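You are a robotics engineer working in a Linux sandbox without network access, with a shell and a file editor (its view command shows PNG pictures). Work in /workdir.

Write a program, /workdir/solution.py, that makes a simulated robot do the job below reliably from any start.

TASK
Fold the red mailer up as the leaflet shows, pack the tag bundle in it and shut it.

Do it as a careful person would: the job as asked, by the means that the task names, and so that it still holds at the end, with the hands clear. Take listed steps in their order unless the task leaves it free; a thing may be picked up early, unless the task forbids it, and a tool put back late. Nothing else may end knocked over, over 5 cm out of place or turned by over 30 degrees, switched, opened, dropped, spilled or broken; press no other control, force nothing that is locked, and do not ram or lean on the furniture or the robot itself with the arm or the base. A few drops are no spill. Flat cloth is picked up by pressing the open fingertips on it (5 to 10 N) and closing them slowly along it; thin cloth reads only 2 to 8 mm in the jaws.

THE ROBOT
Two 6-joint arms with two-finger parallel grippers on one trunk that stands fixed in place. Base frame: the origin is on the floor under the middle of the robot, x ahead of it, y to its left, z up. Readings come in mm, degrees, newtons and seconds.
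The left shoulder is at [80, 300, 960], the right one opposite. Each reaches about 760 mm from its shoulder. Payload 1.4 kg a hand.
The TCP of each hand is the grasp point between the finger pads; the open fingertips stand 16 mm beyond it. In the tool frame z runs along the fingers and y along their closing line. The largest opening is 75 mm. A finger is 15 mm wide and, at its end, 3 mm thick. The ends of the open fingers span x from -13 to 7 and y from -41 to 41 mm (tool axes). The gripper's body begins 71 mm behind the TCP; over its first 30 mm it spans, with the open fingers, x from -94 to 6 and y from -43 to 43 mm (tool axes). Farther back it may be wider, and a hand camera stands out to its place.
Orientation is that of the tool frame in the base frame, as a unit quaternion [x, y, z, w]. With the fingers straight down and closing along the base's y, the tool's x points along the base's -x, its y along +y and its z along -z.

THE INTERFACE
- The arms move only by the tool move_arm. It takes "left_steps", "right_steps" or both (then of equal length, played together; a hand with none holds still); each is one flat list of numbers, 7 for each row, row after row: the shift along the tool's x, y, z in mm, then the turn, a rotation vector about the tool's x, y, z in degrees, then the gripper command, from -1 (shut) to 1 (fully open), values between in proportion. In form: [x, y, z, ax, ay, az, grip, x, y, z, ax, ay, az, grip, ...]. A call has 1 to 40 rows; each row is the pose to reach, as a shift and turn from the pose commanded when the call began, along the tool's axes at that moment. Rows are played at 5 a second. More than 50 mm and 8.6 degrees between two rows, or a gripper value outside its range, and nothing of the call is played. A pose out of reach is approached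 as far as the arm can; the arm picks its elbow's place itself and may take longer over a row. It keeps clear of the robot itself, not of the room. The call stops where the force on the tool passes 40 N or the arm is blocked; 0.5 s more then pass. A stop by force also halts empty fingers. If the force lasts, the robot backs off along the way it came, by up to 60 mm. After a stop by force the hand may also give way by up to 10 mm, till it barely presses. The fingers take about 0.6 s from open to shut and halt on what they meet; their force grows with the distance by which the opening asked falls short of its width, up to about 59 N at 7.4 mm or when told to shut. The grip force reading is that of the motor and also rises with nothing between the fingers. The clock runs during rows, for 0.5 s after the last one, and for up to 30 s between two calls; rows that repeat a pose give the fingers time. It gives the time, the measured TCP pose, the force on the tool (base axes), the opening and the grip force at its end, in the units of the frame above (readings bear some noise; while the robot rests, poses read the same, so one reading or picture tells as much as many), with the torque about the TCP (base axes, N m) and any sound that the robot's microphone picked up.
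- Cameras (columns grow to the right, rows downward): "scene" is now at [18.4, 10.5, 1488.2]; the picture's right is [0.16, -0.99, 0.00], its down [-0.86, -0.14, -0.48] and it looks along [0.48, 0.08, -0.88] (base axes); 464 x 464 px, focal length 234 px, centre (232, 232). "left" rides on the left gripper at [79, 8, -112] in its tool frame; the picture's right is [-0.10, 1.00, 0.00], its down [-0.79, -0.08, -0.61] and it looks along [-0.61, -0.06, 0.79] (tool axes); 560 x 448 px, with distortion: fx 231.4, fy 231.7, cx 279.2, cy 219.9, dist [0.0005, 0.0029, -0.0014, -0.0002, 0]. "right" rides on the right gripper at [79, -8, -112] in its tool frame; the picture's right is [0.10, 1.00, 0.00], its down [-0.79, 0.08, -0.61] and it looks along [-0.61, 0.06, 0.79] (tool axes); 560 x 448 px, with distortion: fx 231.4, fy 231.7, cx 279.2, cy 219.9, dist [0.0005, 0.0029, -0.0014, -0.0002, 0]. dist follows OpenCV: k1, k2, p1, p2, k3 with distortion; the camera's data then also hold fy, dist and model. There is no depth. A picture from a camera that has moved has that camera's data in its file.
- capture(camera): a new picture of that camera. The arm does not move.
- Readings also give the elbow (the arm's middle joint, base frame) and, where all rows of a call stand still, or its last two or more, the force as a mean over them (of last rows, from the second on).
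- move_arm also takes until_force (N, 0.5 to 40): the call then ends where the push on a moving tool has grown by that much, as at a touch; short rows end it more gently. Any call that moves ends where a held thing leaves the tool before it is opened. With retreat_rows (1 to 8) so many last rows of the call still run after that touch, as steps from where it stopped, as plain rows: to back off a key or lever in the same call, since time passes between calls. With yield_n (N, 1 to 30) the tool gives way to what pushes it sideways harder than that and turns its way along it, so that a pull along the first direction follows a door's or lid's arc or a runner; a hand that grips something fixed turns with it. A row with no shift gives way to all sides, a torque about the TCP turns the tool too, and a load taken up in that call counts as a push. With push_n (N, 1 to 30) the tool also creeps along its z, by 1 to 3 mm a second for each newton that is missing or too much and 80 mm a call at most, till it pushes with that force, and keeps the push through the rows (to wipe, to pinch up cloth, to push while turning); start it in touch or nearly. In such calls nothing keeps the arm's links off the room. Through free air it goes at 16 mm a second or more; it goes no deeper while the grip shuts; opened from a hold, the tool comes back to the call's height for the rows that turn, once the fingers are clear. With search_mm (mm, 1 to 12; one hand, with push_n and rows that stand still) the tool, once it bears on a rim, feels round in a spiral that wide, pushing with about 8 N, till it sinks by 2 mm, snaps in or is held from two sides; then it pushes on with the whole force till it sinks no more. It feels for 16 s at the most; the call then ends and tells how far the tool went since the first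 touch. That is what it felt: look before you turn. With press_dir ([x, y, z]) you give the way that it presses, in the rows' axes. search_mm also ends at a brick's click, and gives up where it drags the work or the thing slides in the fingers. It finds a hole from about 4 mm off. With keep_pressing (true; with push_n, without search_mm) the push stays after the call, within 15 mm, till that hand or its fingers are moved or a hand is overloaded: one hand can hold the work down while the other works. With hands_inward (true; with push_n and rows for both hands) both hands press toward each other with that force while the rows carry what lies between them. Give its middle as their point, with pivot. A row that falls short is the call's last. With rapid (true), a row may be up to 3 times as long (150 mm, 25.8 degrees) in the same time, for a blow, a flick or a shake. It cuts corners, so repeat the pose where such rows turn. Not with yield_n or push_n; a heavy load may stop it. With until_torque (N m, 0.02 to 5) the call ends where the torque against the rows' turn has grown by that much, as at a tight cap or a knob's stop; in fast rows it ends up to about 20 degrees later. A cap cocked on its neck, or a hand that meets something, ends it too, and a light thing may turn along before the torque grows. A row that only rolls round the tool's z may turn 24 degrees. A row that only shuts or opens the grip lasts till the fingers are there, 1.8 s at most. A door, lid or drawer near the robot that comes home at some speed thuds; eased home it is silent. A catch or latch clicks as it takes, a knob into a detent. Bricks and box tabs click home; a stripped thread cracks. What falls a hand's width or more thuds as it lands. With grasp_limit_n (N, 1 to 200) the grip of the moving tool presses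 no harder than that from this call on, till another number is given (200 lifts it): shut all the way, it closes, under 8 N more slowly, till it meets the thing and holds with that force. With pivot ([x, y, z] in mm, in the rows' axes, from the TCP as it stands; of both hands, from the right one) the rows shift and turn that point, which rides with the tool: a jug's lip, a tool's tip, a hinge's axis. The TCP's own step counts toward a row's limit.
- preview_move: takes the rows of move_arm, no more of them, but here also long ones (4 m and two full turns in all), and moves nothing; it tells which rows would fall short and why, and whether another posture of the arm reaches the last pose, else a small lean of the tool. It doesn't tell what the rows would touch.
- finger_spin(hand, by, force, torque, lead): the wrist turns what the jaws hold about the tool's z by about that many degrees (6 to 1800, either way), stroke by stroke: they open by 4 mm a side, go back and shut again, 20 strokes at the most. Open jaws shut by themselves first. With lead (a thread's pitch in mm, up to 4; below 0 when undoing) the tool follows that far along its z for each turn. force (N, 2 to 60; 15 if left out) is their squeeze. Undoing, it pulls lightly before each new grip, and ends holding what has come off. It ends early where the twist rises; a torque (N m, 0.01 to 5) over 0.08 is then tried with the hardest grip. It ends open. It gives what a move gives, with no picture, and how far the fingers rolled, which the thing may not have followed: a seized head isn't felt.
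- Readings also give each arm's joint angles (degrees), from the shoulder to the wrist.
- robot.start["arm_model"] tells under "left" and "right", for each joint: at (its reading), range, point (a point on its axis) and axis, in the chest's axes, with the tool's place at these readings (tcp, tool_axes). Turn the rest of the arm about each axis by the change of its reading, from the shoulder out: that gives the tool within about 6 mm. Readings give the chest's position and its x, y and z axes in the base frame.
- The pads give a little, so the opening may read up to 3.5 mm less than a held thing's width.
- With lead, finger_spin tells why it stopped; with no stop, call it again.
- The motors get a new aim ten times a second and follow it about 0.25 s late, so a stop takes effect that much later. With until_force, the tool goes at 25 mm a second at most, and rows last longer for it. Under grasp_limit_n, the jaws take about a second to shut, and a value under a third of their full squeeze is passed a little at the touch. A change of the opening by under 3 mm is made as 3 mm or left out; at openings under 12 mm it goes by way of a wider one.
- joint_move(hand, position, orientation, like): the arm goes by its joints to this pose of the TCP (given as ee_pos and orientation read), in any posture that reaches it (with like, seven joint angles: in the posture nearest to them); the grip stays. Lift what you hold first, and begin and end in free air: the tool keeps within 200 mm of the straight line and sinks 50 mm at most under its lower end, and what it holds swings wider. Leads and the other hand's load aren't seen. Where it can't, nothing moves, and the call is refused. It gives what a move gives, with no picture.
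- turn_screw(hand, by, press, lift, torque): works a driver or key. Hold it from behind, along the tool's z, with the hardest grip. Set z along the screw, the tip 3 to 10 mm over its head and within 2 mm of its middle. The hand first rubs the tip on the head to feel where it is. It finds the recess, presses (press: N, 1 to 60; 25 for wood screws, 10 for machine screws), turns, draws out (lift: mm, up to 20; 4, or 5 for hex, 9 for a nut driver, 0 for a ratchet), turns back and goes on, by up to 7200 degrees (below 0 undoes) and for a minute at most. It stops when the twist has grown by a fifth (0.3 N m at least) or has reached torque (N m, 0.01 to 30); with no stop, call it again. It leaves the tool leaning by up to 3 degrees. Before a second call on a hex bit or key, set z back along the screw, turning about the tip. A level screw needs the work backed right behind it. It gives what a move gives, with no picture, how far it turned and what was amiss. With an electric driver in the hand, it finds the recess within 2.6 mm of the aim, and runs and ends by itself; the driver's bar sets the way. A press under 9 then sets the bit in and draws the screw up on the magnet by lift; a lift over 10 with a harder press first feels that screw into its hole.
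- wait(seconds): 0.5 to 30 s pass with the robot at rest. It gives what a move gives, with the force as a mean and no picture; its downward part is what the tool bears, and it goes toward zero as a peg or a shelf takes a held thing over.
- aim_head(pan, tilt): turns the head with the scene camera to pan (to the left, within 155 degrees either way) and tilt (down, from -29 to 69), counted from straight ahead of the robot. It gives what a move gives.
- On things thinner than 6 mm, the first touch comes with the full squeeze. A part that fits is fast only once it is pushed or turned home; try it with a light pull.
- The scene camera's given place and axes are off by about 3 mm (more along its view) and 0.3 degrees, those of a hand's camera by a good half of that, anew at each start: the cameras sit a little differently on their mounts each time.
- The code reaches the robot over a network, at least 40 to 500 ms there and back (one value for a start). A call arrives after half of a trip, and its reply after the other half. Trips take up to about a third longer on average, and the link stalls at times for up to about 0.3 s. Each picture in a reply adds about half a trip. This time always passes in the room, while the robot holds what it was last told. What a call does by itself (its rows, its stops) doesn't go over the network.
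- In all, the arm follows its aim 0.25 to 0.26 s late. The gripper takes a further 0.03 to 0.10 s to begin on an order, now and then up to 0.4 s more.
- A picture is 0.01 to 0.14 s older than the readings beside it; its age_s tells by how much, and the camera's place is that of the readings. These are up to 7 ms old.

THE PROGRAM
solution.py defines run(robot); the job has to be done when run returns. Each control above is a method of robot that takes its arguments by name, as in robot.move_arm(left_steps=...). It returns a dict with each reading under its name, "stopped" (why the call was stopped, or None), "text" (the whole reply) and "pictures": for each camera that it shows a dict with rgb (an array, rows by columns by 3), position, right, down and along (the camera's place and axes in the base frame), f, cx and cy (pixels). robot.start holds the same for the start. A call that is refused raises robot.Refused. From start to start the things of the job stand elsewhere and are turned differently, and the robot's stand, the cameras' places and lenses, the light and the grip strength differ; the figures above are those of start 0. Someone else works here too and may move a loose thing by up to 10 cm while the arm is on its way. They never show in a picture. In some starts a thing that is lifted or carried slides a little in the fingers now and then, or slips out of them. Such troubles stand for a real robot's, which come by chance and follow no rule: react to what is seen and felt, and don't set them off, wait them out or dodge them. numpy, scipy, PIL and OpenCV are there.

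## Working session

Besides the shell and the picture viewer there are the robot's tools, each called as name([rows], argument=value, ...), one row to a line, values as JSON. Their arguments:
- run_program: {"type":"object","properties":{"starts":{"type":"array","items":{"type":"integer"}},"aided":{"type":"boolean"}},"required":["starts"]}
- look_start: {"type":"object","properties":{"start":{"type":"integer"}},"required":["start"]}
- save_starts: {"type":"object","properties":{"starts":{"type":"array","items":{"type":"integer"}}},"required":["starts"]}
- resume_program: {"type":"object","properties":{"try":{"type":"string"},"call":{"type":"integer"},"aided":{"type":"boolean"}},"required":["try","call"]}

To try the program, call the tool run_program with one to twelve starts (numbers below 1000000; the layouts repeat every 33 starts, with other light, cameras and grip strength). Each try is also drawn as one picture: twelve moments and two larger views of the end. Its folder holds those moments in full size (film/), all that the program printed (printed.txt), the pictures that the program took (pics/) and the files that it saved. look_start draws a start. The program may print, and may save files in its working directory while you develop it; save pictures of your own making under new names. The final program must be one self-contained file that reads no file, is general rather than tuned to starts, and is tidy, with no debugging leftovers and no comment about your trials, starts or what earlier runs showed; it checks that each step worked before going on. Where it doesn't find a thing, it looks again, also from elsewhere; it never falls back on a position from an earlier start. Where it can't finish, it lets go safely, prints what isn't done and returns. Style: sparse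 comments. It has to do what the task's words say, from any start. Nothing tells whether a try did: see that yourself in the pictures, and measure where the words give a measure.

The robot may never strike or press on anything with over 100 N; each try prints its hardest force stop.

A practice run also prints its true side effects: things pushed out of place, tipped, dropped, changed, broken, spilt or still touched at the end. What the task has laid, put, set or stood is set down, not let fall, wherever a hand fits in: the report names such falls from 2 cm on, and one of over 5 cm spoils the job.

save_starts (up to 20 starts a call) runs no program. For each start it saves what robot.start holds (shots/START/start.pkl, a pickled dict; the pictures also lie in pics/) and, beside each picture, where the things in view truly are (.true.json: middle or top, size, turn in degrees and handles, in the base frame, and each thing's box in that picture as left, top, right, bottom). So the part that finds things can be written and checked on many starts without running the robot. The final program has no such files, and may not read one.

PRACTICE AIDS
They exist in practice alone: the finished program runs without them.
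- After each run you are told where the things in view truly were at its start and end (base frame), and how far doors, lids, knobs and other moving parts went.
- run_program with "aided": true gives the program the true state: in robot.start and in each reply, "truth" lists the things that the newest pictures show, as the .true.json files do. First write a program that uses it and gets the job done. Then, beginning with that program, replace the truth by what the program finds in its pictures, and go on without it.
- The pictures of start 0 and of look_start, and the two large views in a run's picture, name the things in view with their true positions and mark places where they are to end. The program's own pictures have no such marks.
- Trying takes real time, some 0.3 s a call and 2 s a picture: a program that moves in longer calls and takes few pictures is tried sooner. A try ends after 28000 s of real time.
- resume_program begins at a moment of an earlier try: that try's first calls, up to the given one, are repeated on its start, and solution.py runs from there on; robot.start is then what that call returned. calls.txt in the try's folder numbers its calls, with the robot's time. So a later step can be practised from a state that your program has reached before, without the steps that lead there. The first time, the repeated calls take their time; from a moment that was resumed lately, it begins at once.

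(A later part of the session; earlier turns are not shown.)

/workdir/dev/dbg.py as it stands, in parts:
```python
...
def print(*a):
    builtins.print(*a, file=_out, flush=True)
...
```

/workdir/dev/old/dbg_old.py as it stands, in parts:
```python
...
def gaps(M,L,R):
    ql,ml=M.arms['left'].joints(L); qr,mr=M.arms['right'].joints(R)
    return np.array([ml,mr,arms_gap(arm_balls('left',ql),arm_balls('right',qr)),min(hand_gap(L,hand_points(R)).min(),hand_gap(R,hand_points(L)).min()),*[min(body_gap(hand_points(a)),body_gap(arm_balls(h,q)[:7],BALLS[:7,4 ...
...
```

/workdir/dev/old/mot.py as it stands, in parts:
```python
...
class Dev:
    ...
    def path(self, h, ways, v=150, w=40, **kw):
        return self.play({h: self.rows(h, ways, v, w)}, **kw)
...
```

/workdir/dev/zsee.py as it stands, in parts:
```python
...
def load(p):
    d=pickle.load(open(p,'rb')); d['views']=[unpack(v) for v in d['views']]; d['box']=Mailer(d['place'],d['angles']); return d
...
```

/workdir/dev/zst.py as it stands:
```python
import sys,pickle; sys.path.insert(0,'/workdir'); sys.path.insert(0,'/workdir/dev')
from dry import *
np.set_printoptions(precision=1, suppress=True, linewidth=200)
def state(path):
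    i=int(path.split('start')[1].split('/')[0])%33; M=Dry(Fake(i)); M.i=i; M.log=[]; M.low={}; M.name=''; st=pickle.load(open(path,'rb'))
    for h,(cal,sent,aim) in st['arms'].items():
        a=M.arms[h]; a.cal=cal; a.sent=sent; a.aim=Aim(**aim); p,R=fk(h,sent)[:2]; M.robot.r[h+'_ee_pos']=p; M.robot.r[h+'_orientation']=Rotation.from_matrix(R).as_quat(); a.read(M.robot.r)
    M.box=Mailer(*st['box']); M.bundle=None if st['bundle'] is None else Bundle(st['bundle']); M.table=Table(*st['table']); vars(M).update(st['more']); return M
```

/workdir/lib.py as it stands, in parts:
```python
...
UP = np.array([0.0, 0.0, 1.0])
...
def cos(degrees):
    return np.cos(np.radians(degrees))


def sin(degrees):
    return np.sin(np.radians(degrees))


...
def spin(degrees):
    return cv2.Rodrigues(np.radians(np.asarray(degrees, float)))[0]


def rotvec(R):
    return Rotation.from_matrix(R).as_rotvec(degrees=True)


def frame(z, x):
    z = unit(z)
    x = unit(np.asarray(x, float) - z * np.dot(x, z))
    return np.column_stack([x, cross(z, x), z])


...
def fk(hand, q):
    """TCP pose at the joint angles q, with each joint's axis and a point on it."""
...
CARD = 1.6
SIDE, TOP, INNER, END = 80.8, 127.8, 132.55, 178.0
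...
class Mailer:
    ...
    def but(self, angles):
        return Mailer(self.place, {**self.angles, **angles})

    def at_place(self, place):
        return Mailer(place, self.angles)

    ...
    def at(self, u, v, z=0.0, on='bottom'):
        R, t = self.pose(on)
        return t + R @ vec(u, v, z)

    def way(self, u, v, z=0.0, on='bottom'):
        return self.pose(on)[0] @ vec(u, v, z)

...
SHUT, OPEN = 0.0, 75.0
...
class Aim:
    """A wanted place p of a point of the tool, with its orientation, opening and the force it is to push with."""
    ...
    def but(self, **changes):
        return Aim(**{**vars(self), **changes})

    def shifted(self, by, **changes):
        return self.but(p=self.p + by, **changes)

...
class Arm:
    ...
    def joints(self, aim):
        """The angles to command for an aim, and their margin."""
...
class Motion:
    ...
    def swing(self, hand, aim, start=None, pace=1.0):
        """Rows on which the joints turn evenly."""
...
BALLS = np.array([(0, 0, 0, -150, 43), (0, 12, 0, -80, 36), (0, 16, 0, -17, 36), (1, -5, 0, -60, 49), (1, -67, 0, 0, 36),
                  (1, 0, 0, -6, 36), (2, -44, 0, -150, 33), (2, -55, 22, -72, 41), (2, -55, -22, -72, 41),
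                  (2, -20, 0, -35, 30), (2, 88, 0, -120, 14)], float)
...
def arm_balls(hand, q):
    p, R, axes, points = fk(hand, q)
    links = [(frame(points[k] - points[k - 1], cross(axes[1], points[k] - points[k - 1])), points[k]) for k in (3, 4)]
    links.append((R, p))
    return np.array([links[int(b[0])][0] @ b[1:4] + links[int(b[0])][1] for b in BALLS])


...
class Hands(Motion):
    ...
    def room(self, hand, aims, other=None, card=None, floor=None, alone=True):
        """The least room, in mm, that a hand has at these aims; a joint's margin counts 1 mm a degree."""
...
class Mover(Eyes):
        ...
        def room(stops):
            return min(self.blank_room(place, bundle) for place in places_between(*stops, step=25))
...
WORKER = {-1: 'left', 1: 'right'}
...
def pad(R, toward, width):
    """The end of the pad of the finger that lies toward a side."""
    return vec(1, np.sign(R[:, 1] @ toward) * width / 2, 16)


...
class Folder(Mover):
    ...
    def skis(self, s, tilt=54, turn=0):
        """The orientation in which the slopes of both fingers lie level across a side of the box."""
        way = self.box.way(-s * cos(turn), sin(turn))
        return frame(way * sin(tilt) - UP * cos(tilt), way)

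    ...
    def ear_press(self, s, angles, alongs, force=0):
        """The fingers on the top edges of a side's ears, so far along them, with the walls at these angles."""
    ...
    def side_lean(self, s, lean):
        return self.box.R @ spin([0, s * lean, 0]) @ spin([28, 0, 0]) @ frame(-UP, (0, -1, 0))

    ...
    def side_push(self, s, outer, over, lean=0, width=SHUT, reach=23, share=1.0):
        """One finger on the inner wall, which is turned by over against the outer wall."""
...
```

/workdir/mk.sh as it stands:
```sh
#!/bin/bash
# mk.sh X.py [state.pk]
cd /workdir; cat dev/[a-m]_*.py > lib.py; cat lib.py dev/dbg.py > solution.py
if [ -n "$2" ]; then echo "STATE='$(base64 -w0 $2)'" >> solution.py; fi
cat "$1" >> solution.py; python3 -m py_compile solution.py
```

```bash
cd /workdir && cat dev/d_arm.py dev/e_room.py
```

```text
# ---------------------------------------------------------------- moving

POINT = vec(0, 0, 16)  # the ends of the shut fingers, in the tool frame
SHUT, OPEN = 0.0, 75.0


class Trouble(Exception):
    pass


class Aim:
    """A wanted place p of a point of the tool, with its orientation, opening and the force it is to push with."""

    def __init__(self, p, R, width=SHUT, push=(0, 0, 0), tip=POINT):
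        self.p, self.R, self.width = np.array(p, float), R, width
        self.push, self.tip = np.array(push, float), np.array(tip, float)

    def but(self, **changes):
        return Aim(**{**vars(self), **changes})

    def shifted(self, by, **changes):
        return self.but(p=self.p + by, **changes)

    def about(self, tip):
        return self.but(p=self.p + self.R @ (tip - self.tip), tip=tip)

    def tcp(self):
        return self.p - self.R @ self.tip

    def toward(self, b, t):
        def mix(x, y):
            return x + (y - x) * t
        return Aim(mix(self.p, b.p), self.R @ spin(rotvec(self.R.T @ b.R) * t), mix(self.width, b.width),
                   mix(self.push, b.push), mix(self.tip, b.tip))


class Arm:
    def __init__(self, hand, reading):
        self.hand, self.cal, self.astray = hand, CAL_MEAN.copy(), False
        self.read(reading)
        self.sent = self.q.copy()
        self.aim = self.actual()

    def read(self, reading):
        R = Rotation.from_quat(reading[self.hand + '_orientation']).as_matrix()
        self.q = ik(self.hand, np.array(reading[self.hand + '_ee_pos'], float), R)[0]
        self.width = reading[self.hand + '_gripper_width']
        self.force = np.array(reading[self.hand + '_contact_force'], float)  #D

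    def bent(self):
        return self.q + sag(self.hand, self.q) + FLEX * (self.q - self.sent)

    def actual(self, tip=POINT):
        return Aim(*true_pose(self.hand, self.cal, self.bent()), self.width, tip=0 * UP).about(tip)

    def joints(self, aim):
        """The angles to command for an aim, and their margin."""
        B, base = spin([self.cal[9], self.cal[10], 0]), shoulder(self.hand)
        q, slack = ik(self.hand, base + B.T @ (aim.tcp() - base - self.cal[6:9]), B.T @ aim.R)
        p, R, axes, points = fk(self.hand, q)
        give = (1 + FLEX) * np.degrees(levers(axes, points, p + R @ aim.tip) @ aim.push / STIFF)
        q = q - self.cal[:6] - sag(self.hand, q) + give
        return q, min(slack / 2, (q - LIMITS[:, 0]).min(), (LIMITS[:, 1] - q).min())

    def aim_at(self, q, width):
        return Aim(*true_pose(self.hand, self.cal, q + sag(self.hand, q)), width, tip=0 * UP).about(POINT)


class Motion:
    def __init__(self, robot):
        self.robot = robot
        self.arms = {h: Arm(h, robot.start) for h in HANDS}
        self.heard = ''

    def row_count(self, hand, a, b, speed):
        (p0, R0), (p1, R1) = (fk(hand, self.arms[hand].joints(x)[0])[:2] for x in (a, b))
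        far = max(np.linalg.norm(p1 - p0), np.linalg.norm(b.p - a.p))
        return int(max(far / (speed / 5), np.linalg.norm(rotvec(R0.T @ R1)) / min(7, speed / 10), abs(b.width - a.width) / 25) + 0.99) or 1

    def swing(self, hand, aim, start=None, pace=1.0):
        """Rows on which the joints turn evenly."""
        arm = self.arms[hand]
        start = start or arm.aim
        q0, q1 = arm.joints(start)[0], arm.joints(aim)[0]
        poses = [fk(hand, q0 + (q1 - q0) * t)[:2] for t in np.linspace(0, 1, 9)]
        steps = [max(np.linalg.norm(b[0] - a[0]) / 42, np.linalg.norm(rotvec(a[1].T @ b[1])) / 7.5)
                 for a, b in zip(poses, poses[1:])]
        n = int(max(8 * max(steps) / pace, abs(aim.width - start.width) / 25)) + 1
        return [arm.aim_at(q0 + (q1 - q0) * t, start.width + (aim.width - start.width) * t)
                for t in np.arange(1, n) / n] + [aim]

    def play(self, rows, **options):
        """Plays the rows of one hand or both."""
        for hand, aims in rows.items():
            if min(self.arms[hand].joints(aim)[1] for aim in aims) < 0:
                raise Trouble(f"the {hand} arm doesn't reach")
        count = max(map(len, rows.values()))
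        for first in range(0, count, 40):
            steps, ends = {}, {}
            for hand, aims in rows.items():
                arm = self.arms[hand]
                p0, R0 = fk(hand, arm.sent)[:2]
                numbers = []
                for i in range(first, min(first + 40, count)):
                    aim = aims[min(i, len(aims) - 1)]
                    q = arm.joints(aim)[0]
                    p, R = fk(hand, q)[:2]
                    numbers += map(float, [*(R0.T @ (p - p0)), *rotvec(R0.T @ R), np.clip(aim.width / 37.5 - 1, -1, 1)])
                steps[hand + '_steps'], ends[hand] = numbers, (q, aim)
            try:
                self.take(self.robot.move_arm(**steps, **options), ends)
            except self.robot.Refused as refusal:
                raise Trouble(str(refusal))

    def take(self, reply, ends):
        self.heard += reply['text']
        short = reply['stopped'] or ('out of reach' in reply['text'] and 'out of reach')
        for hand, arm in self.arms.items():
            arm.read(reply)
            if hand in ends:
                arm.sent, arm.aim = ends[hand]
            if short:
                arm.sent, arm.astray = arm.q.copy(), True
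                arm.aim = arm.actual()
        if short:
            raise Trouble(f'the arm stopped: {short}')

    def settle(self, hand):
        """Makes the command agree with the arm again after a move that fell short."""
        arm = self.arms[hand]
        p, R = fk(hand, arm.q)[:2]
        with suppress(self.robot.Refused):
            self.take(self.robot.joint_move(hand=hand, position=p.tolist(), orientation=Rotation.from_matrix(R).as_quat().tolist()),
                      {hand: (arm.q.copy(), arm.actual())})
        arm.astray = False

    def go(self, hand, *aims, speed=120, **options):
        self.together({hand: aims}, speed, **options)

    def together(self, ways, speed, **options):
        """Moves the hands, in step, along straight lines through their aims."""
        rows = {hand: [self.arms[hand].aim] for hand in ways}
        for goals in zip(*ways.values()):
            legs = [(hand, rows[hand][-1].about(b.tip), b) for hand, b in zip(ways, goals)]
            count = max(self.row_count(*leg, speed) for leg in legs)
            for hand, a, b in legs:
                rows[hand] += [a.toward(b, (i + 1) / count) for i in range(count)]
        self.play({hand: aims[1:] for hand, aims in rows.items()}, **options)

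    def pause(self, seconds):
        self.take(self.robot.wait(seconds=seconds), {})


# ---------------------------------------------------------------- room for the hands

def block(*corners):
    hull = ConvexHull(np.array(corners, float))
    return np.unique(hull.equations.round(5), axis=0), hull.points


def slab(*levels):
    """A convex piece from its cuts across the tool: (z, x from, x to, y from, y to) each."""
    return block(*[(x, y, z) for z, x0, x1, y0, y1 in levels for x in (x0, x1) for y in (y0, y1)])


FINGER = [slab((16, -5, 7, 0, 2.8), (-13, -33, 7, 0, 9)), slab((-13, -33, 7, 0, 9), (-52, -72, 7, 0, 25), (-68, -80, 7, 0, 25))]
PALM = [slab((-64, -94, 7, -43, 43), (-101, -94, 7, -43, 43)), slab((-101, -78, -10, -34, 34), (-170, -78, -10, -34, 34)),
        slab((-100, -10, 100, -20, 20), (-138, -10, 100, -20, 20))]
# balls round the links: link, place, radius
BALLS = np.array([(0, 0, 0, -150, 43), (0, 12, 0, -80, 36), (0, 16, 0, -17, 36), (1, -5, 0, -60, 49), (1, -67, 0, 0, 36),
                  (1, 0, 0, -6, 36), (2, -44, 0, -150, 33), (2, -55, 22, -72, 41), (2, -55, -22, -72, 41),
                  (2, -20, 0, -35, 30), (2, 88, 0, -120, 14)], float)


def skin(pieces, step=14):
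    """Points along the edges of convex pieces."""
    points = [a + (b - a) * t for _, corners in pieces for i, a in enumerate(corners) for j, b in enumerate(corners[:i])
              if i ^ j in (1, 2) or i - j == 4 for t in np.linspace(0, 1, int(np.linalg.norm(b - a) / step) + 2)]
    return np.unique(np.round(points, 2), axis=0)


FINGER_SKIN, PALM_SKIN = skin(FINGER), skin(PALM, 20)


def hand_points(aim):
    finger = FINGER_SKIN + (0, aim.width / 2, 0)
    return np.vstack([finger, finger * (1, -1, 1), PALM_SKIN]) @ aim.R.T + aim.tcp()


def hand_gap(aim, points):
    """How far each point is from the hand."""
    local = (points - aim.tcp()) @ aim.R
    beside = np.column_stack([local[:, 0], np.abs(local[:, 1]) - aim.width / 2, local[:, 2]])
    return np.min([(p @ planes[:, :3].T + planes[:, 3]).max(1)
                   for p, pieces in ((beside, FINGER), (local, PALM)) for planes, _ in pieces], axis=0)


def arm_balls(hand, q):
    p, R, axes, points = fk(hand, q)
    links = [(frame(points[k] - points[k - 1], cross(axes[1], points[k] - points[k - 1])), points[k]) for k in (3, 4)]
    links.append((R, p))
    return np.array([links[int(b[0])][0] @ b[1:4] + links[int(b[0])][1] for b in BALLS])


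def arms_gap(left, right):
    """The room between the two arms' links, from their balls."""
    gap = cdist(left, right) - BALLS[:, 4:] - BALLS[:, 4]
    gap[7:, 7:] = np.inf
    return gap.min()


def body_gap(points, radius=0):
    """How far points stay from the slab that carries the arms."""
    ahead, above = points[:, 0] - 170, np.abs(points[:, 2] - 830) - 40
    return (np.hypot(np.maximum(ahead, 0), np.maximum(above, 0)) + np.minimum(np.maximum(ahead, above), 0) - radius).min()


def arm_pieces(hand, q, aim):
    """The arm and its hand as convex pieces, a little too large, for masking them in pictures."""
    ball = np.array([unit(v) for v in np.mgrid[-1:2, -1:2, -1:2].reshape(3, -1).T if v.any()])
    points = fk(hand, q)[3]
    links = [np.vstack([a + (b - a) * t + ball * 52 for t in (0, 0.5, 1)]) for a, b in zip(points[1:4], points[2:5])]
    fingers = [(skin([piece]) + (0, aim.width / 2, 0)) * (1, side, 1) for piece in FINGER for side in (1, -1)]
    return links, [piece @ aim.R.T + aim.tcp() for piece in fingers + [skin([piece]) for piece in PALM]]
```

```bash
cd /workdir && sed -n 400,610p dev/k_job.py; cat dev/a_kin.py | sed -n 40,134p
```

```text
            gap = (SIDE + CARD / 2 - u) * cos(20) + (48.6 - z) * sin(20)
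            return Aim(self.box.at(s * u, -6, z), R, gap if width is None else width, tip=pad(R, self.box.way(-s, 0), gap) + (5, 0, 0))
        self.heard, shut = '', pinch(75.2, 22.5, SHUT)
        self.go(hand, pinch(62, 19), pinch(62, 19), speed=40)
        self.go(hand, pinch(68, 20.5, SHUT), *[shut] * 4, grasp_limit_n=30)
        self.peek()  #D
        for squeeze, down in ((5, 12), (18, 21)):
            if 'click' not in self.heard:
                self.go(hand, shut, shut, shut.shifted(-UP * down), speed=15, grasp_limit_n=squeeze)
                self.peek()  #D
            # it only takes while the front and back walls are square
            for press in ((0, 0, 17), (-3, 0, 20), (-3, 4, 20), (-3, -4, 20), (6, 0, 9), (0, 0, 14), (-7, 0, 23)):
                if 'click' not in self.heard and 'front' in self.loose:
                    self.press_walls(held, OTHER[hand], *press)
        self.go(hand, shut.shifted(-UP * 5), *[shut.shifted(-UP * 5, width=34)] * 3, grasp_limit_n=200)
        self.go(hand, shut.shifted(UP * 35, width=34), shut.shifted(self.box.way(s * 25, 0, 60), width=34), speed=90)
        return 'click' in self.heard

    def tab_shows(self, s):
        """Whether the holding hand's camera sees a side's white tab out of its slot."""
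        view = self.look(WORKER[-s])
        sweep = np.array([self.box.at(s * u, v, z) for u, z in ((72, 3), (48, 3), (28, 30), (36, 40)) for v in (-7, 7)])
        green = view.rgb[..., 1][view.paint([sweep]) > view.hidden]
        return len(green) < 100 or (green > 1.7 * np.median(green) + 30).sum() > 6

    def side(self, s):
        self.centre_box()
        self.loose |= set(side_angles(s, 0, 0, 0))
        push = partial(self.side_push, s)
        if 'front' in self.loose:
            self.raise_walls(-s)
        else:
            self.steady(-s, [self.side_edge(s, 76)[0], push(90, 75, 0, 56, 30), push(90, 152, -20, 42, 32), push(90, 180, -20, 12, 25)])
        held = self.arms[WORKER[-s]].aim
        done = dict.fromkeys([*side_angles(s, 0, 0, 0), ('front ear', s), ('back ear', s), *WALLS], 90)
        self.lift_side(s)
        for ease in (0, 1, -1):
            self.roll_side(s, held, ease)
            self.box = self.box.but(done)
            if not self.lock_side(s, held):
                self.press_walls(held, WORKER[-s], 0, 0, 17)
                tab = self.tab_shows(s)
                if self.see({}, side_angles(s, 88, 55, 85), side_angles(s, 60, 50, 60)).angles['outer', s] < 84 or tab:
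                    continue
            self.box, self.loose = self.box.but(done), self.loose - set(done)
            return self.release(WORKER[-s])
        raise Trouble("a side wall's tab doesn't go into its slot")

    # ------------------------------------------------------------ lid

    def wing_tilt(self, s, turn):
        return self.box.R @ spin([0, 0, -s * turn]) @ frame((-s * sin(50), 0, -cos(50)), (s, 0, 0))

    def wing_grip(self, s, angle, width=SHUT):
        p = self.box.but({'lid': 0, ('wing', s): angle}).at(s * (WING + 16), LID + 48, CARD / 2, ('wing', s))
        return Aim(p, self.wing_tilt(s, angle), width, tip=vec(-5, 0, 16))

    def wing_squeeze(self, s, angle, lid=0, behind=0, reach=23):
        """The front finger on the wing, the other one behind the lid."""
        box = self.box.but({'lid': 0})
        p, R = box.but({('wing', s): angle, 'lid': lid}).at(s * (WING + reach), LID + 52, 0, ('wing', s)), self.wing_tilt(s, 0)
        width = box.local(p, 'lid')[2] + behind
        tip = pad(R, box.way(0, -1), width + np.interp(angle, (70, 110), (5.6, 0))) - (6, 0, 0)
        return Aim(p, R, width, box.way(-s * np.interp(angle, (60, 100, 140), (0, 3.5, 0)), 0), tip)

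    def turn_wing(self, s):
        hand, grip, way = WORKER[s], partial(self.wing_grip, s), self.box.way
        start = grip(0, 60).shifted(way(0, 8))
        self.travel(hand, start.shifted(way(s * 45, 0, 15)))
        self.go(hand, start, grip(0, 30), *[grip(0)] * 3, speed=80, grasp_limit_n=25)
        self.play({hand: [grip(a) for a in np.linspace(5, 116, 23)]})
        self.pause(6)
        self.play({hand: [grip(a) for a in np.linspace(109, 66, 7)] + [grip(66, 16)] * 2})
        self.go(hand, grip(66, 16).shifted(way(s * 22, -30, 10)), speed=80)
        self.go(hand, self.wing_squeeze(s, 60, 0, 40).shifted(way(s * 45, -6, 5)))

    def squeeze_wing(self, s, most):
        hand, squeeze, way = WORKER[s], partial(self.wing_squeeze, s), self.box.way
        first, lid = min(self.box.angles['wing', s], 70), self.box.angles['lid']
        start = squeeze(first, lid, 40, 27)
        self.travel(hand, start.shifted(way(s * 45, -6, 5)))
        self.go(hand, start.shifted(way(s * 12, 0)), speed=80)
        self.go(hand, squeeze(80, lid, 40, 26), squeeze(95, lid / 2 - 4, 38, 24), squeeze(115, -13, 36), squeeze(128, -8, 15),
                squeeze(142), squeeze(most), squeeze(most), speed=45, grasp_limit_n=25)
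        self.pause(4)
        self.peek()  #D
        loose = squeeze(most).about(POINT).but(width=62).shifted(way(0, -17))
        self.go(hand, loose, loose.shifted(way(s * 75, 0, 15)), speed=60)

    def wing(self, s):
        name, grip = ('wing', s), partial(self.wing_grip, s)
        self.centre_box()
        self.loose.add(name)
        self.steady(-s, [grip(0), grip(60), grip(115), self.wing_squeeze(s, 165)])
        for most in (159, 159, 164, 169, 174):
            self.turn_wing(s) if self.box.angles[name] < 40 else self.squeeze_wing(s, most)
            # a wing that stands out more would jam on the side wall
            if self.see(*({name: a, 'lid': -3} for a in (88, 62, 0))).angles[name] > 84.5:
                self.loose.remove(name)
                return self.release(WORKER[-s])
        raise Trouble("a wing doesn't stay folded")

    def tuck_grip(self, lid, tuck, width=SHUT):
        box = self.box.but({'lid': lid, 'tuck': tuck})
        return Aim(box.at(-25, TUCK + 12, CARD / 2, 'tuck'), frame(box.way(0, -1, 0, 'tuck'), box.way(-1, 0)), width)

    def tuck_squeeze(self, lid, tuck, tilt=8, behind=0, reach=28, force=0):
        """One finger on the tuck flap, the other behind or on the lid."""
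        box = self.box.but({'lid': lid, 'tuck': tuck})
        lean = np.interp(self.bench_place[0], (410, 480), (16, 25))
        p, R = box.at(-12, TUCK + reach, 0, 'tuck'), box.R @ spin([tilt, 0, 0]) @ frame((sin(lean), 0, -cos(lean)), (-1, 0, 0))
        width = box.local(p, 'lid')[2] / cos(lid - tilt) + behind
        tip = pad(R, box.way(0, -1), width + np.interp(tuck + lid - tilt, (70, 110), (5.6, 0))) + (6, 0, 0)
        return Aim(p, R, width, unit(box.at(-12, LID, 0, 'lid') - p) * force, tip)

    def lid_press(self, lid, tilt, width, force):
        p, R = self.box.but({'lid': lid}).at(-12, TUCK - 26, 0, 'lid'), self.tuck_squeeze(lid, 90, tilt).R
        return Aim(p, R, width, -UP * force, pad(R, self.box.way(0, 1), width) + (6, 0, 0))

    def fold_tuck(self):
        """Creases the tuck flap; whether it has."""
        hand, grip, box = 'left', self.tuck_grip, self.box
        tilts, out = np.clip(box.angles['tuck'] - 10, 8, 45) + np.arange(0, 25, 6), box.way(0, 45, 0, 'tuck')

        def wide(tilt):
            return grip(0, tilt, 70).but(p=box.at(-25, TUCK + 12, CARD / 2, 'tuck'))
        tilt = choose(tilts, lambda tilt: self.room(hand, [wide(tilt).shifted(out)]), 4)
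        self.travel(hand, wide(tilt).shifted(out))
        self.go(hand, wide(tilt), grip(4, tilt, 30), *[grip(4, tilt)] * 3, speed=80, grasp_limit_n=25)
        self.play({hand: [grip(4 - 30 * t, tilt + (108 - tilt) * t) for t in np.linspace(0.05, 1, 22)]})
        self.pause(6)
        held = self.arms[hand].width > CARD / 2
        self.play({hand: [grip(-26 + 28 * t, 108 - 47 * t) for t in np.linspace(0.12, 1, 8)] + [grip(2, 61, 24)] * 2})
        self.go(hand, grip(2, 61, 24).shifted(-grip(2, 61).R[:, 2] * 40), speed=80)
        self.see({'lid': -4, 'tuck': 60}, {'lid': -8})
        if held:
            self.box = self.box.but({'tuck': 61})
        return self.box.angles['tuck'] > 35

    def lid_lift(self, angle):
        """The shut fingers below the lid, so far round its crease."""
        radius = np.interp(angle, (0, 84), (80, 98))
        return Aim(self.box.at(-42, WALL - radius * sin(angle), 47 + radius * cos(angle)), self.tuck_squeeze(0, 90, 43).R)

    def reopen_lid(self):
        sweep = [self.lid_lift(a) for a in np.arange(min(self.box.angles['lid'] + 35, 84), -18, -7)]
        self.steady(1, sweep[::2], (82, -42), SHUT)
        self.travel('left', sweep[0].shifted(self.box.way(0, -35, 10)))
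        self.go('left', *sweep, speed=50)
        self.pause(3)
        self.let_go('left')
        self.see(*({'lid': -3, 'tuck': a} for a in (45, 20, 0)))
        self.let_go('right')
        self.park()

    def bend_tuck(self):
        """Takes the tuck flap and the upright lid between the fingers, and bends the flap in."""
        hand, grip, squeeze = 'left', self.tuck_grip, self.tuck_squeeze
        self.steady(1, [grip(4, 8), grip(-11, 58), grip(-26, 108), squeeze(15, 64, 0, 25), squeeze(0, 165)], (78, -31), 12)
        if not any(self.fold_tuck() for _ in range(2)):
            raise Trouble("the tuck flap doesn't fold")
        start = squeeze(self.box.angles['lid'] - 3, 58, 8, 25, 31)
        self.travel(hand, start.shifted(self.box.way(0, 8, 20)))
        self.go(hand, start.shifted(self.box.way(0, 4, 4)), squeeze(8, 60, 4, 25, 31, 0.5), squeeze(16, 68, -2, 20, 30, 1),
                squeeze(20, 80, -8, 15, force=2), squeeze(22, 95, -8, 10, force=3), squeeze(22, 106, -8, 8, force=4),
                speed=45, grasp_limit_n=40)
        # the opening that clamps the flap at the right angle depends on where the finger has landed on it
        crease, arm = self.see({'lid': 22, 'tuck': 104}).at(-12, TUCK, CARD / 2, 'lid'), self.arms[hand]
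        reach = np.clip(np.linalg.norm((arm.actual(arm.aim.tip).p - crease) @ self.box.R[:, 1:]), 16, 35)
        print('    reach', round(reach, 1))  #D
        self.go(hand, *[squeeze(24, TUCKED, -8, reach=reach, force=2)] * 4, speed=45)
        self.peek()  #D
        self.let_go('right')
        return reach

    def lid(self):
        hand, press = 'left', self.lid_press
        self.loose |= {'lid', 'tuck'}
        if self.box.angles['lid'] < 68:
            self.centre_box()
            if self.box.angles['lid'] > 12:
                self.reopen_lid()
            reach = self.bend_tuck()
            self.play({hand: [self.tuck_squeeze(a, TUCKED, a - 32, reach=reach) for a in range(27, 76, 4)]})
            self.peek()  #D
            self.go(hand, press(75, 25, 42, 2), speed=45)
        else:
            self.travel(hand, press(50, 5, 52, 0))
        self.go(hand, press(78, 5, 52, 3), speed=45)
        self.go(hand, press(89, 0, 56, 5), press(93, 0, 56, 10), press(93, 0, 56, 10), speed=30)
        self.peek()  #D
        self.box = self.box.but({'lid': 91, 'tuck': 88})
        self.park('right')
        # a crease that is held for a while springs back less
        self.pause(8)
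        self.let_go(hand, 110)
        self.inspect_lid()

    def inspect_lid(self):
        """Looks at the lid from above, then from the side."""
        outcomes = [{'lid': lid, 'tuck': tuck} for lid, tuck in ((90, 88), (72, 75), (50, 60), (15, 60))]
        box = self.see(*outcomes, place=(15, 15, 8))
        self.park()
        self.travel('right', self.wing_squeeze(1, 60, 0, 40).but(p=box.at(150, 0, 75)))
        if self.see(*outcomes).angles['lid'] > 84:
            self.loose -= {'lid', 'tuck'}
        self.park('right')


def cos(degrees):
    return np.cos(np.radians(degrees))


def sin(degrees):
    return np.sin(np.radians(degrees))


def unit(v):
    v = np.asarray(v, float)
    return v / np.linalg.norm(v)


def cross(a, b):
    return np.array([a[1] * b[2] - a[2] * b[1], a[2] * b[0] - a[0] * b[2], a[0] * b[1] - a[1] * b[0]])


def spin(degrees):
    return cv2.Rodrigues(np.radians(np.asarray(degrees, float)))[0]


def rotvec(R):
    return Rotation.from_matrix(R).as_rotvec(degrees=True)


def frame(z, x):
    z = unit(z)
    x = unit(np.asarray(x, float) - z * np.dot(x, z))
    return np.column_stack([x, cross(z, x), z])


def wrap(degrees):
    return (degrees + 180) % 360 - 180


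def shoulder(hand):
    return vec(60, 300 * SIGN[hand], 960)


def ik(hand, p, R):
    """Joint angles of a TCP pose, and how far it is within the arm's length."""
    s = SIGN[hand]
    w = p + R @ WRIST - shoulder(hand)
    a = np.arctan2(w[1], w[0])
    out, side = vec(np.cos(a), np.sin(a), 0), vec(-np.sin(a), np.cos(a), 0)
    z = R[:, 2]
    pitch = np.arctan2(z @ out, z[2]) % (2 * np.pi)
    r, h = np.hypot(w[0], w[1]) - 20 - LINK * np.sin(pitch), w[2] - LINK * np.cos(pitch)
    d = np.hypot(r, h)
    elbow = np.arccos(np.clip((d * d - UPPER ** 2 - FORE ** 2) / (2 * UPPER * FORE), -1, 1))
    lift = np.arctan2(r, h) - np.arctan2(FORE * np.sin(elbow), UPPER + FORE * np.cos(elbow))
    x0 = out * np.cos(pitch) - UP * np.sin(pitch)
    roll = np.arctan2(cross(x0, R[:, 0]) @ z, x0 @ R[:, 0])
    yaw = np.arcsin(np.clip(z @ side, -1, 1))
    q = np.degrees([-s * a, lift, elbow, pitch - lift - elbow, s * yaw, -s * roll]) + ZERO
    return q, UPPER + FORE - d


def fk(hand, q):
    """TCP pose at the joint angles q, with each joint's axis and a point on it."""
    s = SIGN[hand]
    q = np.radians(q - ZERO)
    a = -s * q[0]
    out, side = vec(np.cos(a), np.sin(a), 0), vec(-np.sin(a), np.cos(a), 0)
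    way = [out * np.sin(t) + UP * np.cos(t) for t in np.cumsum(q[1:4])]
    points = np.cumsum([shoulder(hand), 20 * out, UPPER * way[0], FORE * way[1], LINK * way[2], 0 * UP], axis=0)
    x0 = cross(side, way[2])
    z = way[2] * np.cos(q[4]) + side * np.sin(s * q[4])
    x = x0 * np.cos(q[5]) - s * cross(z, x0) * np.sin(q[5])
    R = np.column_stack([x, cross(z, x), z])
    return points[5] - R @ WRIST, R, np.array([-s * UP, side, side, side, -s * x0, -s * z]), points


def levers(axes, points, at):
    """Joint torques (N m) for each newton at a point."""
    return np.cross(axes, at - points) / 1000


def sag(hand, q):
    p, R, axes, points = fk(hand, q)
    torque = np.zeros(6)
    for centre, mass, n in (((points[1] + points[2]) / 2, 1.4, 2), ((points[2] + points[3]) / 2, 1.0, 3),
                            ((points[3] + points[4]) / 2, 0.45, 4), (points[4] + 20 * R[:, 2], 0.4, 5),
                            (p + R @ vec(-35, 0, -95), 0.6, 6)):
        torque[:n] -= 9.81 * mass * levers(axes[:n], points[:n], centre)[:, 2]
    return FLEX * np.degrees(torque / STIFF)


def true_pose(hand, cal, q):
    """Where the tool truly is, q being the read angles with their unread give added."""
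    p, R = fk(hand, q + cal[:6])[:2]
    B = spin([cal[9], cal[10], 0])
    return shoulder(hand) + cal[6:9] + B @ (p - shoulder(hand)), B @ R
```

```bash
cd /workdir && cat dev/dry.py dry.sh; cat > /tmp/c.py <<'E'
import pickle,glob,numpy as np
np.set_printoptions(precision=1, suppress=True, linewidth=200)
for p in sorted(glob.glob('runs/11[059]_start*/state1.pk')):
    st=pickle.load(open(p,'rb'))
    l,r=st['arms']['left'][0],st['arms']['right'][0]
    print(p.split('/')[1].ljust(14),l[:11],r[:11])
E
python3 /tmp/c.py
```

```text
import sys,pickle,time,traceback,builtins; sys.path.insert(0,'/workdir')
import lib
from lib import *
np.set_printoptions(precision=0, suppress=True, linewidth=200)
T=pickle.load(open('/workdir/dev/tables.pk','rb')); L=pickle.load(open('/workdir/dev/layouts.pk','rb'))
GN='margin links h1 h2 bodyH bodyL floor card leaflet'.split()
class Fake:
    Refused=KeyError
    def __init__(s,i):
        s.start=pickle.load(open(f'/workdir/shots/{i}/start.pkl','rb')); s.r={k:v for k,v in s.start.items() if k!='pictures'}; s.r['text']='heard: click'; s.n=0; s.rows=0
    def move_arm(s,**kw):
        s.n+=1
        for h in HANDS:
            if h+'_steps' in kw:
                rows=np.array(kw[h+'_steps']).reshape(-1,7); s.rows+=len(rows); prev=np.zeros(7)
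                for r in rows:
                    if np.linalg.norm(r[:3]-prev[:3])>50 or np.linalg.norm(rotvec(spin(prev[3:6]).T@spin(r[3:6])))>8.6: raise KeyError(f'row too long {r-prev}')
                    prev=r
                R=Rotation.from_quat(s.r[h+'_orientation']).as_matrix(); s.r[h+'_ee_pos']=np.array(s.r[h+'_ee_pos'])+R@r[:3]; s.r[h+'_orientation']=Rotation.from_matrix(R@spin(r[3:6])).as_quat(); s.r[h+'_gripper_width']=(r[6]+1)*37.5
        return s.r
    def wait(s,**kw): return s.r
    def joint_move(s,**kw): return s.r
class Dry(Job):
    def __getattr__(s,n):
        if n in('peek','bundled','override'): return lambda *a:None
        raise AttributeError(n)
    def troubled(s): raise
    def crashed(s): raise
    def skipped(s,k,name): s.name=name; return k>s.stop
    def see(s,*g,place=None):
        if g: s.box=s.box.but(g[s.__dict__.pop('pick',0)])
        return s.box
    def turn_wing(s,k): super().turn_wing(k); s.pick=1
    def look(s,c): return None
    def find_bundle(s): return s.bundle
    def check_hold(s): pass
    def survey(s):
        s.play({h:s.swing(h,a.aim_at(PARK,SHUT)) for h,a in s.arms.items()})
        t=T[s.i]; s.box=Mailer(L[s.i]['m']); s.bundle=Bundle(L[s.i]['b']); r={6:-170,16:-170,26:-270}.get(s.i,round((t[1]+20)/50)*50-20); s.table=Table(t[0],r,r+680,t[3])
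    def calibrate(s,n):
        s.park()
        for h in HANDS:
            v=s.viewpoints(h,n,[]); s.log.append(f'v{len(v)}')
            for a in v: s.travel(h,a)
            s.park(h)
    def drag(s,rows,*f): s.log.append('.' if len(rows)==2 else f'z{list(rows.values())[0][0].p[2]-TABLE:.0f}'); super().drag(rows,*f)
    def prepare(s): super().prepare(); s.log.append(f'R{s.bundle_room(s.bundle):.0f}@{outward("right",s.bundle.origin)[1]:.0f}')
    def carry_bundle(s,goal):
        ok=super().carry_bundle(goal)
        if ok: s.log.append(f'carry{goal.place}')
        return ok
    def play(s,rows,**o):
        for i in range(max(map(len,rows.values()))):
            now={h:rows[h][min(i,len(rows[h])-1)] if h in rows else s.arms[h].aim for h in HANDS}
            if i%2==0 and s.table or s.table and i==max(map(len,rows.values()))-1:
                for h in rows:
                    s.room(h,[now[h]],now[OTHER[h]]); who=next(f.name for f in traceback.extract_stack()[::-1] if f.name not in('play','go','together','travel','park','let_go'))
                    for n,g in zip(GN,s.gaps):
                        if g<(4 if n in('margin','links','bodyH','bodyL') else 2): k=(s.name[:9],who,h[0],n); s.low[k]=min(s.low.get(k,99),g)
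        super().play(rows,**o)
def one(i,stop=99):
    M=Dry(Fake(i)); M.i=i; M.log=[]; M.low={}; M.stop=stop; t=time.time()
    lib.search_bundle=lambda *a,**k:M.bundle; lib.print=lambda *a:M.log.append(' '.join(map(str,a))[:40])
    try: M.log.append(' '.join(M.work()) or 'OK')
    except Exception as e:
        M.log.append(f'FAIL {M.name} {e!r} '+'<'.join(f'{f.name}' for f in traceback.extract_tb(e.__traceback__)[::-1][:6])+str(M.gaps))
    builtins.print(i,f'xe={T[i][0]:.0f}',' '.join(M.log),f'calls={M.robot.n} rows={M.robot.rows} cpu={time.time()-t:.0f}',''.join(f'\n      {" ".join(k)} {v:.0f}' for k,v in M.low.items()),flush=True)
if __name__=='__main__':
    stop=int(sys.argv[1])
    for i in map(int,sys.argv[2:]): one(i,stop)
export OMP_NUM_THREADS=1; cd /workdir
python3 dev/dry.py ${1:-99} $(seq 0 2 32) > v/d1.txt 2>&1 & python3 dev/dry.py ${1:-99} $(seq 1 2 32) > v/d2.txt 2>&1; wait
cat v/d1.txt v/d2.txt | sed 's/ *alongs [^O]*The/ The/; s/The mailer is packed and shut./OK/; s/v3 v3 //; s/v5 v5 //; s/calls=.*//; s/carry\[[^]]*\]/c/g; s/\. /./g; s/xe=//; s/  */ /g' | cut -c1-130 | tr '\n' ';' | cut -c1-2500
115_start10    [-0.1  0.7  0.1  0.1  0.3 -2.2 -0.9 -2.8 -0.6 -0.2 -1.3] [-0.3  1.1 -0.1  1.3 -2.2 -2.   5.8 -5.2 -0.8 -0.  -1.3]
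115_start12    [-0.1  0.4 -0.   1.3 -0.2 -1.6  3.6 -1.2 -1.1 -0.1 -0.7] [ 0.2  0.2 -0.3  1.9  1.  -1.4  5.7  0.3 -0.7 -0.1 -0.5]
115_start13    [ 0.5  0.3 -0.5  0.4  2.5  1.5 -6.8 -4.1 -0.4 -0.  -0.5] [ 0.3  0.4 -0.  -0.3 -0.6 -1.6 -3.3 -3.3  0.8 -0.1 -0.6]
115_start18    [-0.3  0.6  0.5  0.4 -0.8 -2.8  2.4 -0.2 -0.2  0.  -1.3] [ 0.   0.9 -0.3  3.2 -0.9 -1.  12.9 -3.3 -0.7 -0.1 -0.9]
115_start2     [ 0.1  0.9 -0.1 -0.3 -0.1 -2.9 -0.2 -1.5 -1.   0.1 -1.4] [ 0.   0.8 -0.8  0.6  0.3 -3.9  0.4  2.9  1.8 -0.1 -0.5]
115_start21    [ 0.1  0.4 -0.2  6.   0.8  0.4 22.7  3.5 -2.9 -0.  -0.7] [-0.   1.2 -0.4 -0.2 -1.   3.8 -0.1 -1.6 -1.1 -0.  -1.5]
115_start28    [  0.3   0.5  -0.6  -3.3   1.    1.1 -14.5   2.2   1.1  -0.2  -0.9] [-0.2  0.8 -0.2 -1.4 -0.5  0.5 -5.5 -0.   1.7 -0.1 -1.1]
115_start3     [ 0.4  1.  -0.6  0.9  1.8  0.4 -2.5 -0.9 -1.5  0.  -1.2] [ 0.4  0.5 -0.2  3.1  1.8  2.4  9.4 -1.1  0.4 -0.1 -0.7]
115_start30    [ 0.   0.7 -0.4  1.5  0.4  0.7 -1.1 -3.  -1.  -0.1 -0.9] [ 1.1  0.9 -0.5  3.1  3.3 -1.   3.6 -2.5 -1.1  0.  -0.9]
115_start6     [-0.6  0.   0.3  5.3 -1.5  2.  22.9  3.  -3.7 -0.2 -0.6] [ 0.3  0.7  0.1 -0.5  0.9  2.5 -0.3  0.6  1.1 -0.1 -1.1]
115_start7     [-0.2  0.6  0.1  2.1 -2.2  2.3  9.   3.3 -2.2  0.1 -1.2] [ 0.6  0.7 -0.   2.1  1.6  1.4  8.8 -2.5 -1.1  0.3 -1. ]
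115_start9     [ -0.7   0.9  -0.4  -4.   -1.5   1.  -15.    0.2   2.1  -0.   -1.2] [-0.7  1.2 -0.5 -1.  -1.8 -0.5 -4.1 -2.7  0.5 -0.3 -1.4]
119_start951   [-0.8  0.1  0.3 -1.2 -2.7  3.  -4.6  4.6  1.6  0.1 -0.7] [-0.8  0.7  0.   3.  -3.   3.7 12.3 -6.6 -1.3 -0.2 -1. ]
```

```bash
cd /workdir/dev && cat > /tmp/g.py <<'E'
import sys; sys.path.insert(0,'/workdir/dev')
from zst import *
import glob
def work(M,s):
    R=M.side_lean(s,-20)
    def pinch(u,z,width=None):
        gap=(SIDE+CARD/2-u)*cos(20)+(48.6-z)*sin(20)
        return Aim(M.box.at(s*u,-6,z),R,gap if width is None else width,tip=pad(R,M.box.way(-s,0),gap)+(5,0,0))
    shut=pinch(75.2,22.5,SHUT)
    return [M.side_push(s,90,152,-20,42,32),pinch(62,19),pinch(68,20.5,SHUT),shut,shut.shifted(-UP*21)]
for p in sorted(glob.glob('/workdir/runs/11[0-59]_start*/state5.pk')):
    try: M=state(p)
    except Exception as e: continue
    held=M.ear_press(-1,(91,91),(26,27),18)
    g=[]
    for a in work(M,1):
        M.room('right',[a],held); g.append(M.gaps[1])
    bl=arm_balls('left',M.arms['left'].joints(held)[0]); br=arm_balls('right',M.arms['right'].joints(work(M,1)[2])[0])
    gap = cdist(bl, br) - BALLS[:, 4:] - BALLS[:, 4]; gap[7:,7:]=np.inf
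    print(p.split('/')[3].ljust(14),M.box.place.round(),np.array(g),np.unravel_index(gap.argmin(),gap.shape))
E
python3 /tmp/g.py
```

```text
115_start10    [412.  76. -90.] [23.7 19.  21.8 25.4 15.6] (np.int64(10), np.int64(4))
115_start12    [410.  74. -91.] [25.3 20.2 23.3 27.1 18.7] (np.int64(10), np.int64(4))
115_start13    [414.  77. -90.] [30.2 25.  28.2 32.2 25.7] (np.int64(10), np.int64(4))
115_start18    [423.  76. -90.] [26.9 22.4 25.1 28.6 17.3] (np.int64(10), np.int64(4))
115_start2     [410. 102. -91.] [27.2 22.3 25.4 29.2 21.6] (np.int64(10), np.int64(4))
115_start21    [412.  79. -88.] [24.2 19.3 22.4 26.2 18.8] (np.int64(10), np.int64(4))
115_start28    [412.  77. -90.] [26.6 21.5 24.6 28.4 20.3] (np.int64(10), np.int64(4))
115_start3     [409.  74. -90.] [28.3 23.1 26.3 30.1 22.7] (np.int64(10), np.int64(4))
115_start30    [469.  76. -90.] [39.3 34.8 37.9 41.8 32.3] (np.int64(10), np.int64(4))
115_start6     [408.  76. -90.] [24.8 20.1 23.1 26.7 18.4] (np.int64(10), np.int64(4))
115_start7     [412.  76. -90.] [21.9 17.1 20.  23.7 13.2] (np.int64(10), np.int64(4))
115_start9     [405.  77. -90.] [20.4 15.9 18.6 22.  11.1] (np.int64(10), np.int64(4))
119_start951   [408.  75. -90.] [15.5 11.9 14.  16.8  1.9] (np.int64(10), np.int64(4))
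```

```bash
cd /workdir && sed -n '1768,1781p' solution.py; ls runs/119_start951 | head -30; sed -n '245,253p' runs/119_start951/calls.txt | cut -c1-400; grep -l "would meet the other arm" runs/*/out.txt | tail -20
```

```text
            return Aim(self.box.at(s * u, -6, z), R, gap if width is None else width, tip=pad(R, self.box.way(-s, 0), gap) + (5, 0, 0))
        self.heard, shut = '', pinch(75.2, 22.5, SHUT)
        self.go(hand, pinch(62, 19), pinch(62, 19), speed=40)
        self.go(hand, pinch(68, 20.5, SHUT), *[shut] * 4, grasp_limit_n=30)
        self.peek()  #D
        for squeeze, down in ((5, 12), (18, 21)):
            if 'click' not in self.heard:
                self.go(hand, shut, shut, shut.shifted(-UP * down), speed=15, grasp_limit_n=squeeze)
                self.peek()  #D
            # it only takes while the front and back walls are square
            for press in ((0, 0, 17), (-3, 0, 20), (-3, 4, 20), (-3, -4, 20), (6, 0, 9), (0, 0, 14), (-7, 0, 23)):
                if 'click' not in self.heard and 'front' in self.loose:
                    self.press_walls(held, OTHER[hand], *press)
        self.go(hand, shut.shifted(-UP * 5), *[shut.shifted(-UP * 5, width=34)] * 3, grasp_limit_n=200)
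calls.txt
film
film.png
out.txt
pics
printed.txt
see004.pk
see030.pk
see036.pk
see042.pk
see047.pk
see053.pk
see056.pk
see083.pk
see087.pk
see098.pk
see102.pk
see108.pk
see114.pk
see117.pk
see121.pk
see128.pk
see131.pk
see135.pk
see142.pk
see150.pk
see153.pk
see157.pk
see164.pk
see171.pk
245 438.6 s capture
246 438.9 s capture
247 442.0 s move_arm
248 448.3 s move_arm
249 450.0 s move_arm
250 451.9 s move_arm
251 453.0 s move_arm
252 454.5 s joint_move
253 456.8 s move_arm
runs/012_start11/out.txt
runs/013_start11/out.txt
runs/042_start11/out.txt
runs/053_start11/out.txt
runs/056_start11/out.txt
runs/094_start10/out.txt
runs/100_start27/out.txt
runs/119_start951/out.txt
```

```bash
cd /workdir && cat > dev/x2.py <<'E'
USE_TRUTH=False; ONCE=False; PEEK=False
import re
def main(M,S):
    box0=M.box; out=[]
    def steps(h,aims):
        arm=M.arms[h]; p0,R0=fk(h,arm.sent)[:2]; n=[]
        for a in aims:
            p,R=fk(h,arm.joints(a)[0])[:2]; n+=map(float,[*(R0.T@(p-p0)),*rotvec(R0.T@R),np.clip(a.width/37.5-1,-1,1)])
        return n
    first=True
    for s in (1,-1):
      for x,y,yaw,tilt,lean,utilt,z in [(408,76,-90,54,-20,28,19),(408,76,-90,54,-20,28,2),(408,76,-90,58,-20,28,19),(408,76,-90,48,-20,28,19),(408,76,-90,54,-14,28,19),(408,76,-90,54,-20,36,19),(408,76,-90,54,-20,20,19),
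            (408,50,-90,54,-20,28,19),(408,100,-90,54,-20,28,19),(440,76,-90,54,-20,28,19),(408,76,-83,54,-20,28,19),(408,76,-97,54,-20,28,19),(470,76,-90,54,-20,28,19)]:
        M.box=box0.at_place((x,y,yaw)); hw,hh=WORKER[s],WORKER[-s]
        held=M.ear_press(-s,(91,91),(26,27),14).but(R=M.skis(-s,tilt))
        R=M.box.R@spin([0,s*lean,0])@spin([utilt,0,0])@frame(-UP,(0,-1,0)); gap=27
        a=Aim(M.box.at(s*62,-6,z),R,gap,tip=pad(R,M.box.way(-s,0),gap)+(5,0,0))
        offs=np.arange(26,-46,-2); aims=[a.shifted(M.box.way(s*o,0)) for o in offs]
        A=M.swing(hw,aims[0].shifted(M.box.way(s*60,0))); B=M.swing(hh,held)
        A=[A[len(A)//3],A[2*len(A)//3],A[-1]]+aims; B=[B[len(B)//3],B[2*len(B)//3],B[-1]]+[held]*len(aims)
        r=S.robot.preview_move(**{hw+'_steps':steps(hw,A),hh+'_steps':steps(hh,B)})
        if first: print(r['text'][:700]); first=False
        m=re.search(r'row (\d+)[^;]*?meet the other',r['text'])
        if not m: print(s,x,y,yaw,tilt,lean,utilt,z,'none',r['text'][:200]); continue
        k=int(m.group(1))-1; q={hw:M.arms[hw].joints(A[k])[0],hh:M.arms[hh].joints(held)[0]}
        g=cdist(arm_balls(hh,q[hh]),arm_balls(hw,q[hw]))-BALLS[:,4:]-BALLS[:,4]; g[7:,7:]=np.inf
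        idx=np.argsort(g.ravel())[:3]
        print(s,x,y,yaw,tilt,lean,utilt,z,'slack',-offs[max(k-3,0)],[(int(i//len(BALLS)),int(i%len(BALLS)),round(float(g.ravel()[i]),1)) for i in idx]); out.append(q)
    pickle.dump(out,open('guard.pk','wb'))
E
./mk.sh dev/x2.py runs/119_start951/state5.pk
```

```text
(no output)
```

resume_program(try="119_start951", call=200)

```text
start 951: the program ran to its end; ended at 397 s after 26 calls; force stops 0; side effects: none; picture: runs/120_start951/film.png
truly, at the start (base frame, mm): red mailer middle [359.0, 238.0, 741.0], turned -46.0 degrees; tag bundle middle [430.0, -114.0, 751.0], turned 21.0 degrees; red mailer inside top [362.0, 241.0, 742.0], turned -46.0 degrees; red mailer left lid wing middle [398.0, 399.0, 741.0], turned to 0.0 degrees (shut 90.0, open 0.0); red mailer left back ear middle [341.0, 356.0, 741.0], turned to 0.0 degrees (shut 90.0, open 0.0); red mailer left outer wall middle [287.0, 314.0, 741.0], turned to -0.0 degrees (shut 90.0, open 0.0); red mailer lid middle [459.0, 333.0, 741.0], turned to -0.0 degrees (shut 90.0, open 0.0); red mailer back wall middle [409.0, 286.0, 741.0], turned to -0.0 degrees (shut 90.0, open 0.0); red mailer left wall top middle [269.0, 332.0, 741.0], turned to -0.0 degrees (shut 90.0, open 0.0); red mailer left inner wall middle [252.0, 351.0, 741.0], turned to -0.0 degrees (shut 90.0, open 0.0); red mailer tuck flap middle [506.0, 378.0, 741.0], turned to -0.0 degrees (shut 90.0, open 0.0); red mailer right front ear middle [378.0, 121.0, 741.0], turned to -0.0 degrees (shut 90.0, open 0.0); red mailer left front ear middle [243.0, 262.0, 741.0], turned to -0.0 degrees (shut 90.0, open 0.0); red mailer front wall middle [309.0, 190.0, 741.0],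 turned to 0.0 degrees (shut 90.0, open 0.0); red mailer right lid wing middle [522.0, 270.0, 741.0], turned to 0.0 degrees (shut 90.0, open 0.0); red mailer right back ear middle [476.0, 214.0, 741.0], turned to 0.0 degrees (shut 90.0, open 0.0)
truly, at the end (base frame, mm): red mailer middle [409.0, 75.0, 741.0], turned -90.0 degrees; tag bundle middle [279.0, -156.0, 751.0], turned 89.0 degrees; red mailer inside top [413.0, 75.0, 742.0], turned -90.0 degrees; red mailer left inner wall middle [410.0, 230.0, 741.0], turned to 0.0 degrees (shut 90.0, open 0.0); red mailer left wall top middle [410.0, 205.0, 741.0], turned to 0.2 degrees (shut 90.0, open 0.0); red mailer left front ear middle [366.0, 152.0, 770.0], turned to 93.2 degrees (shut 90.0, open 0.0); red mailer left outer wall middle [410.0, 179.0, 741.0], turned to 0.1 degrees (shut 90.0, open 0.0)
truly, parts that move: red mailer left lid wing turns from 90 (shut) to 0 (open) degrees: 0 at the start, 0 to 0.2 on the way, 0.1 at the end; red mailer left back ear turns from 90 (shut) to 0 (open) degrees: 0 at the start, -4.1 to 88.9 on the way, 88.9 at the end; red mailer left outer wall turns from 90 (shut) to 0 (open) degrees: -0 at the start, -0 to 1 on the way, 0.1 at the end; red mailer lid turns from 90 (shut) to 0 (open) degrees: -0 at the start, -44.8 to 46.8 on the way, -15.4 at the end; red mailer back wall turns from 90 (shut) to 0 (open) degrees: -0 at the start, -0 to 140.7 on the way, 49.2 at the end; red mailer left wall top turns from 90 (shut) to 0 (open) degrees: -0 at the start, -0 to 0.2 on the way, 0.2 at the end; red mailer left inner wall turns from 90 (shut) to 0 (open) degrees: -0 at the start, -0 to -0 on the way, 0 at the end; red mailer tuck flap turns from 90 (shut) to 0 (open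) degrees: -0 at the start, -0 to 5.2 on the way, 1.3 at the end
```

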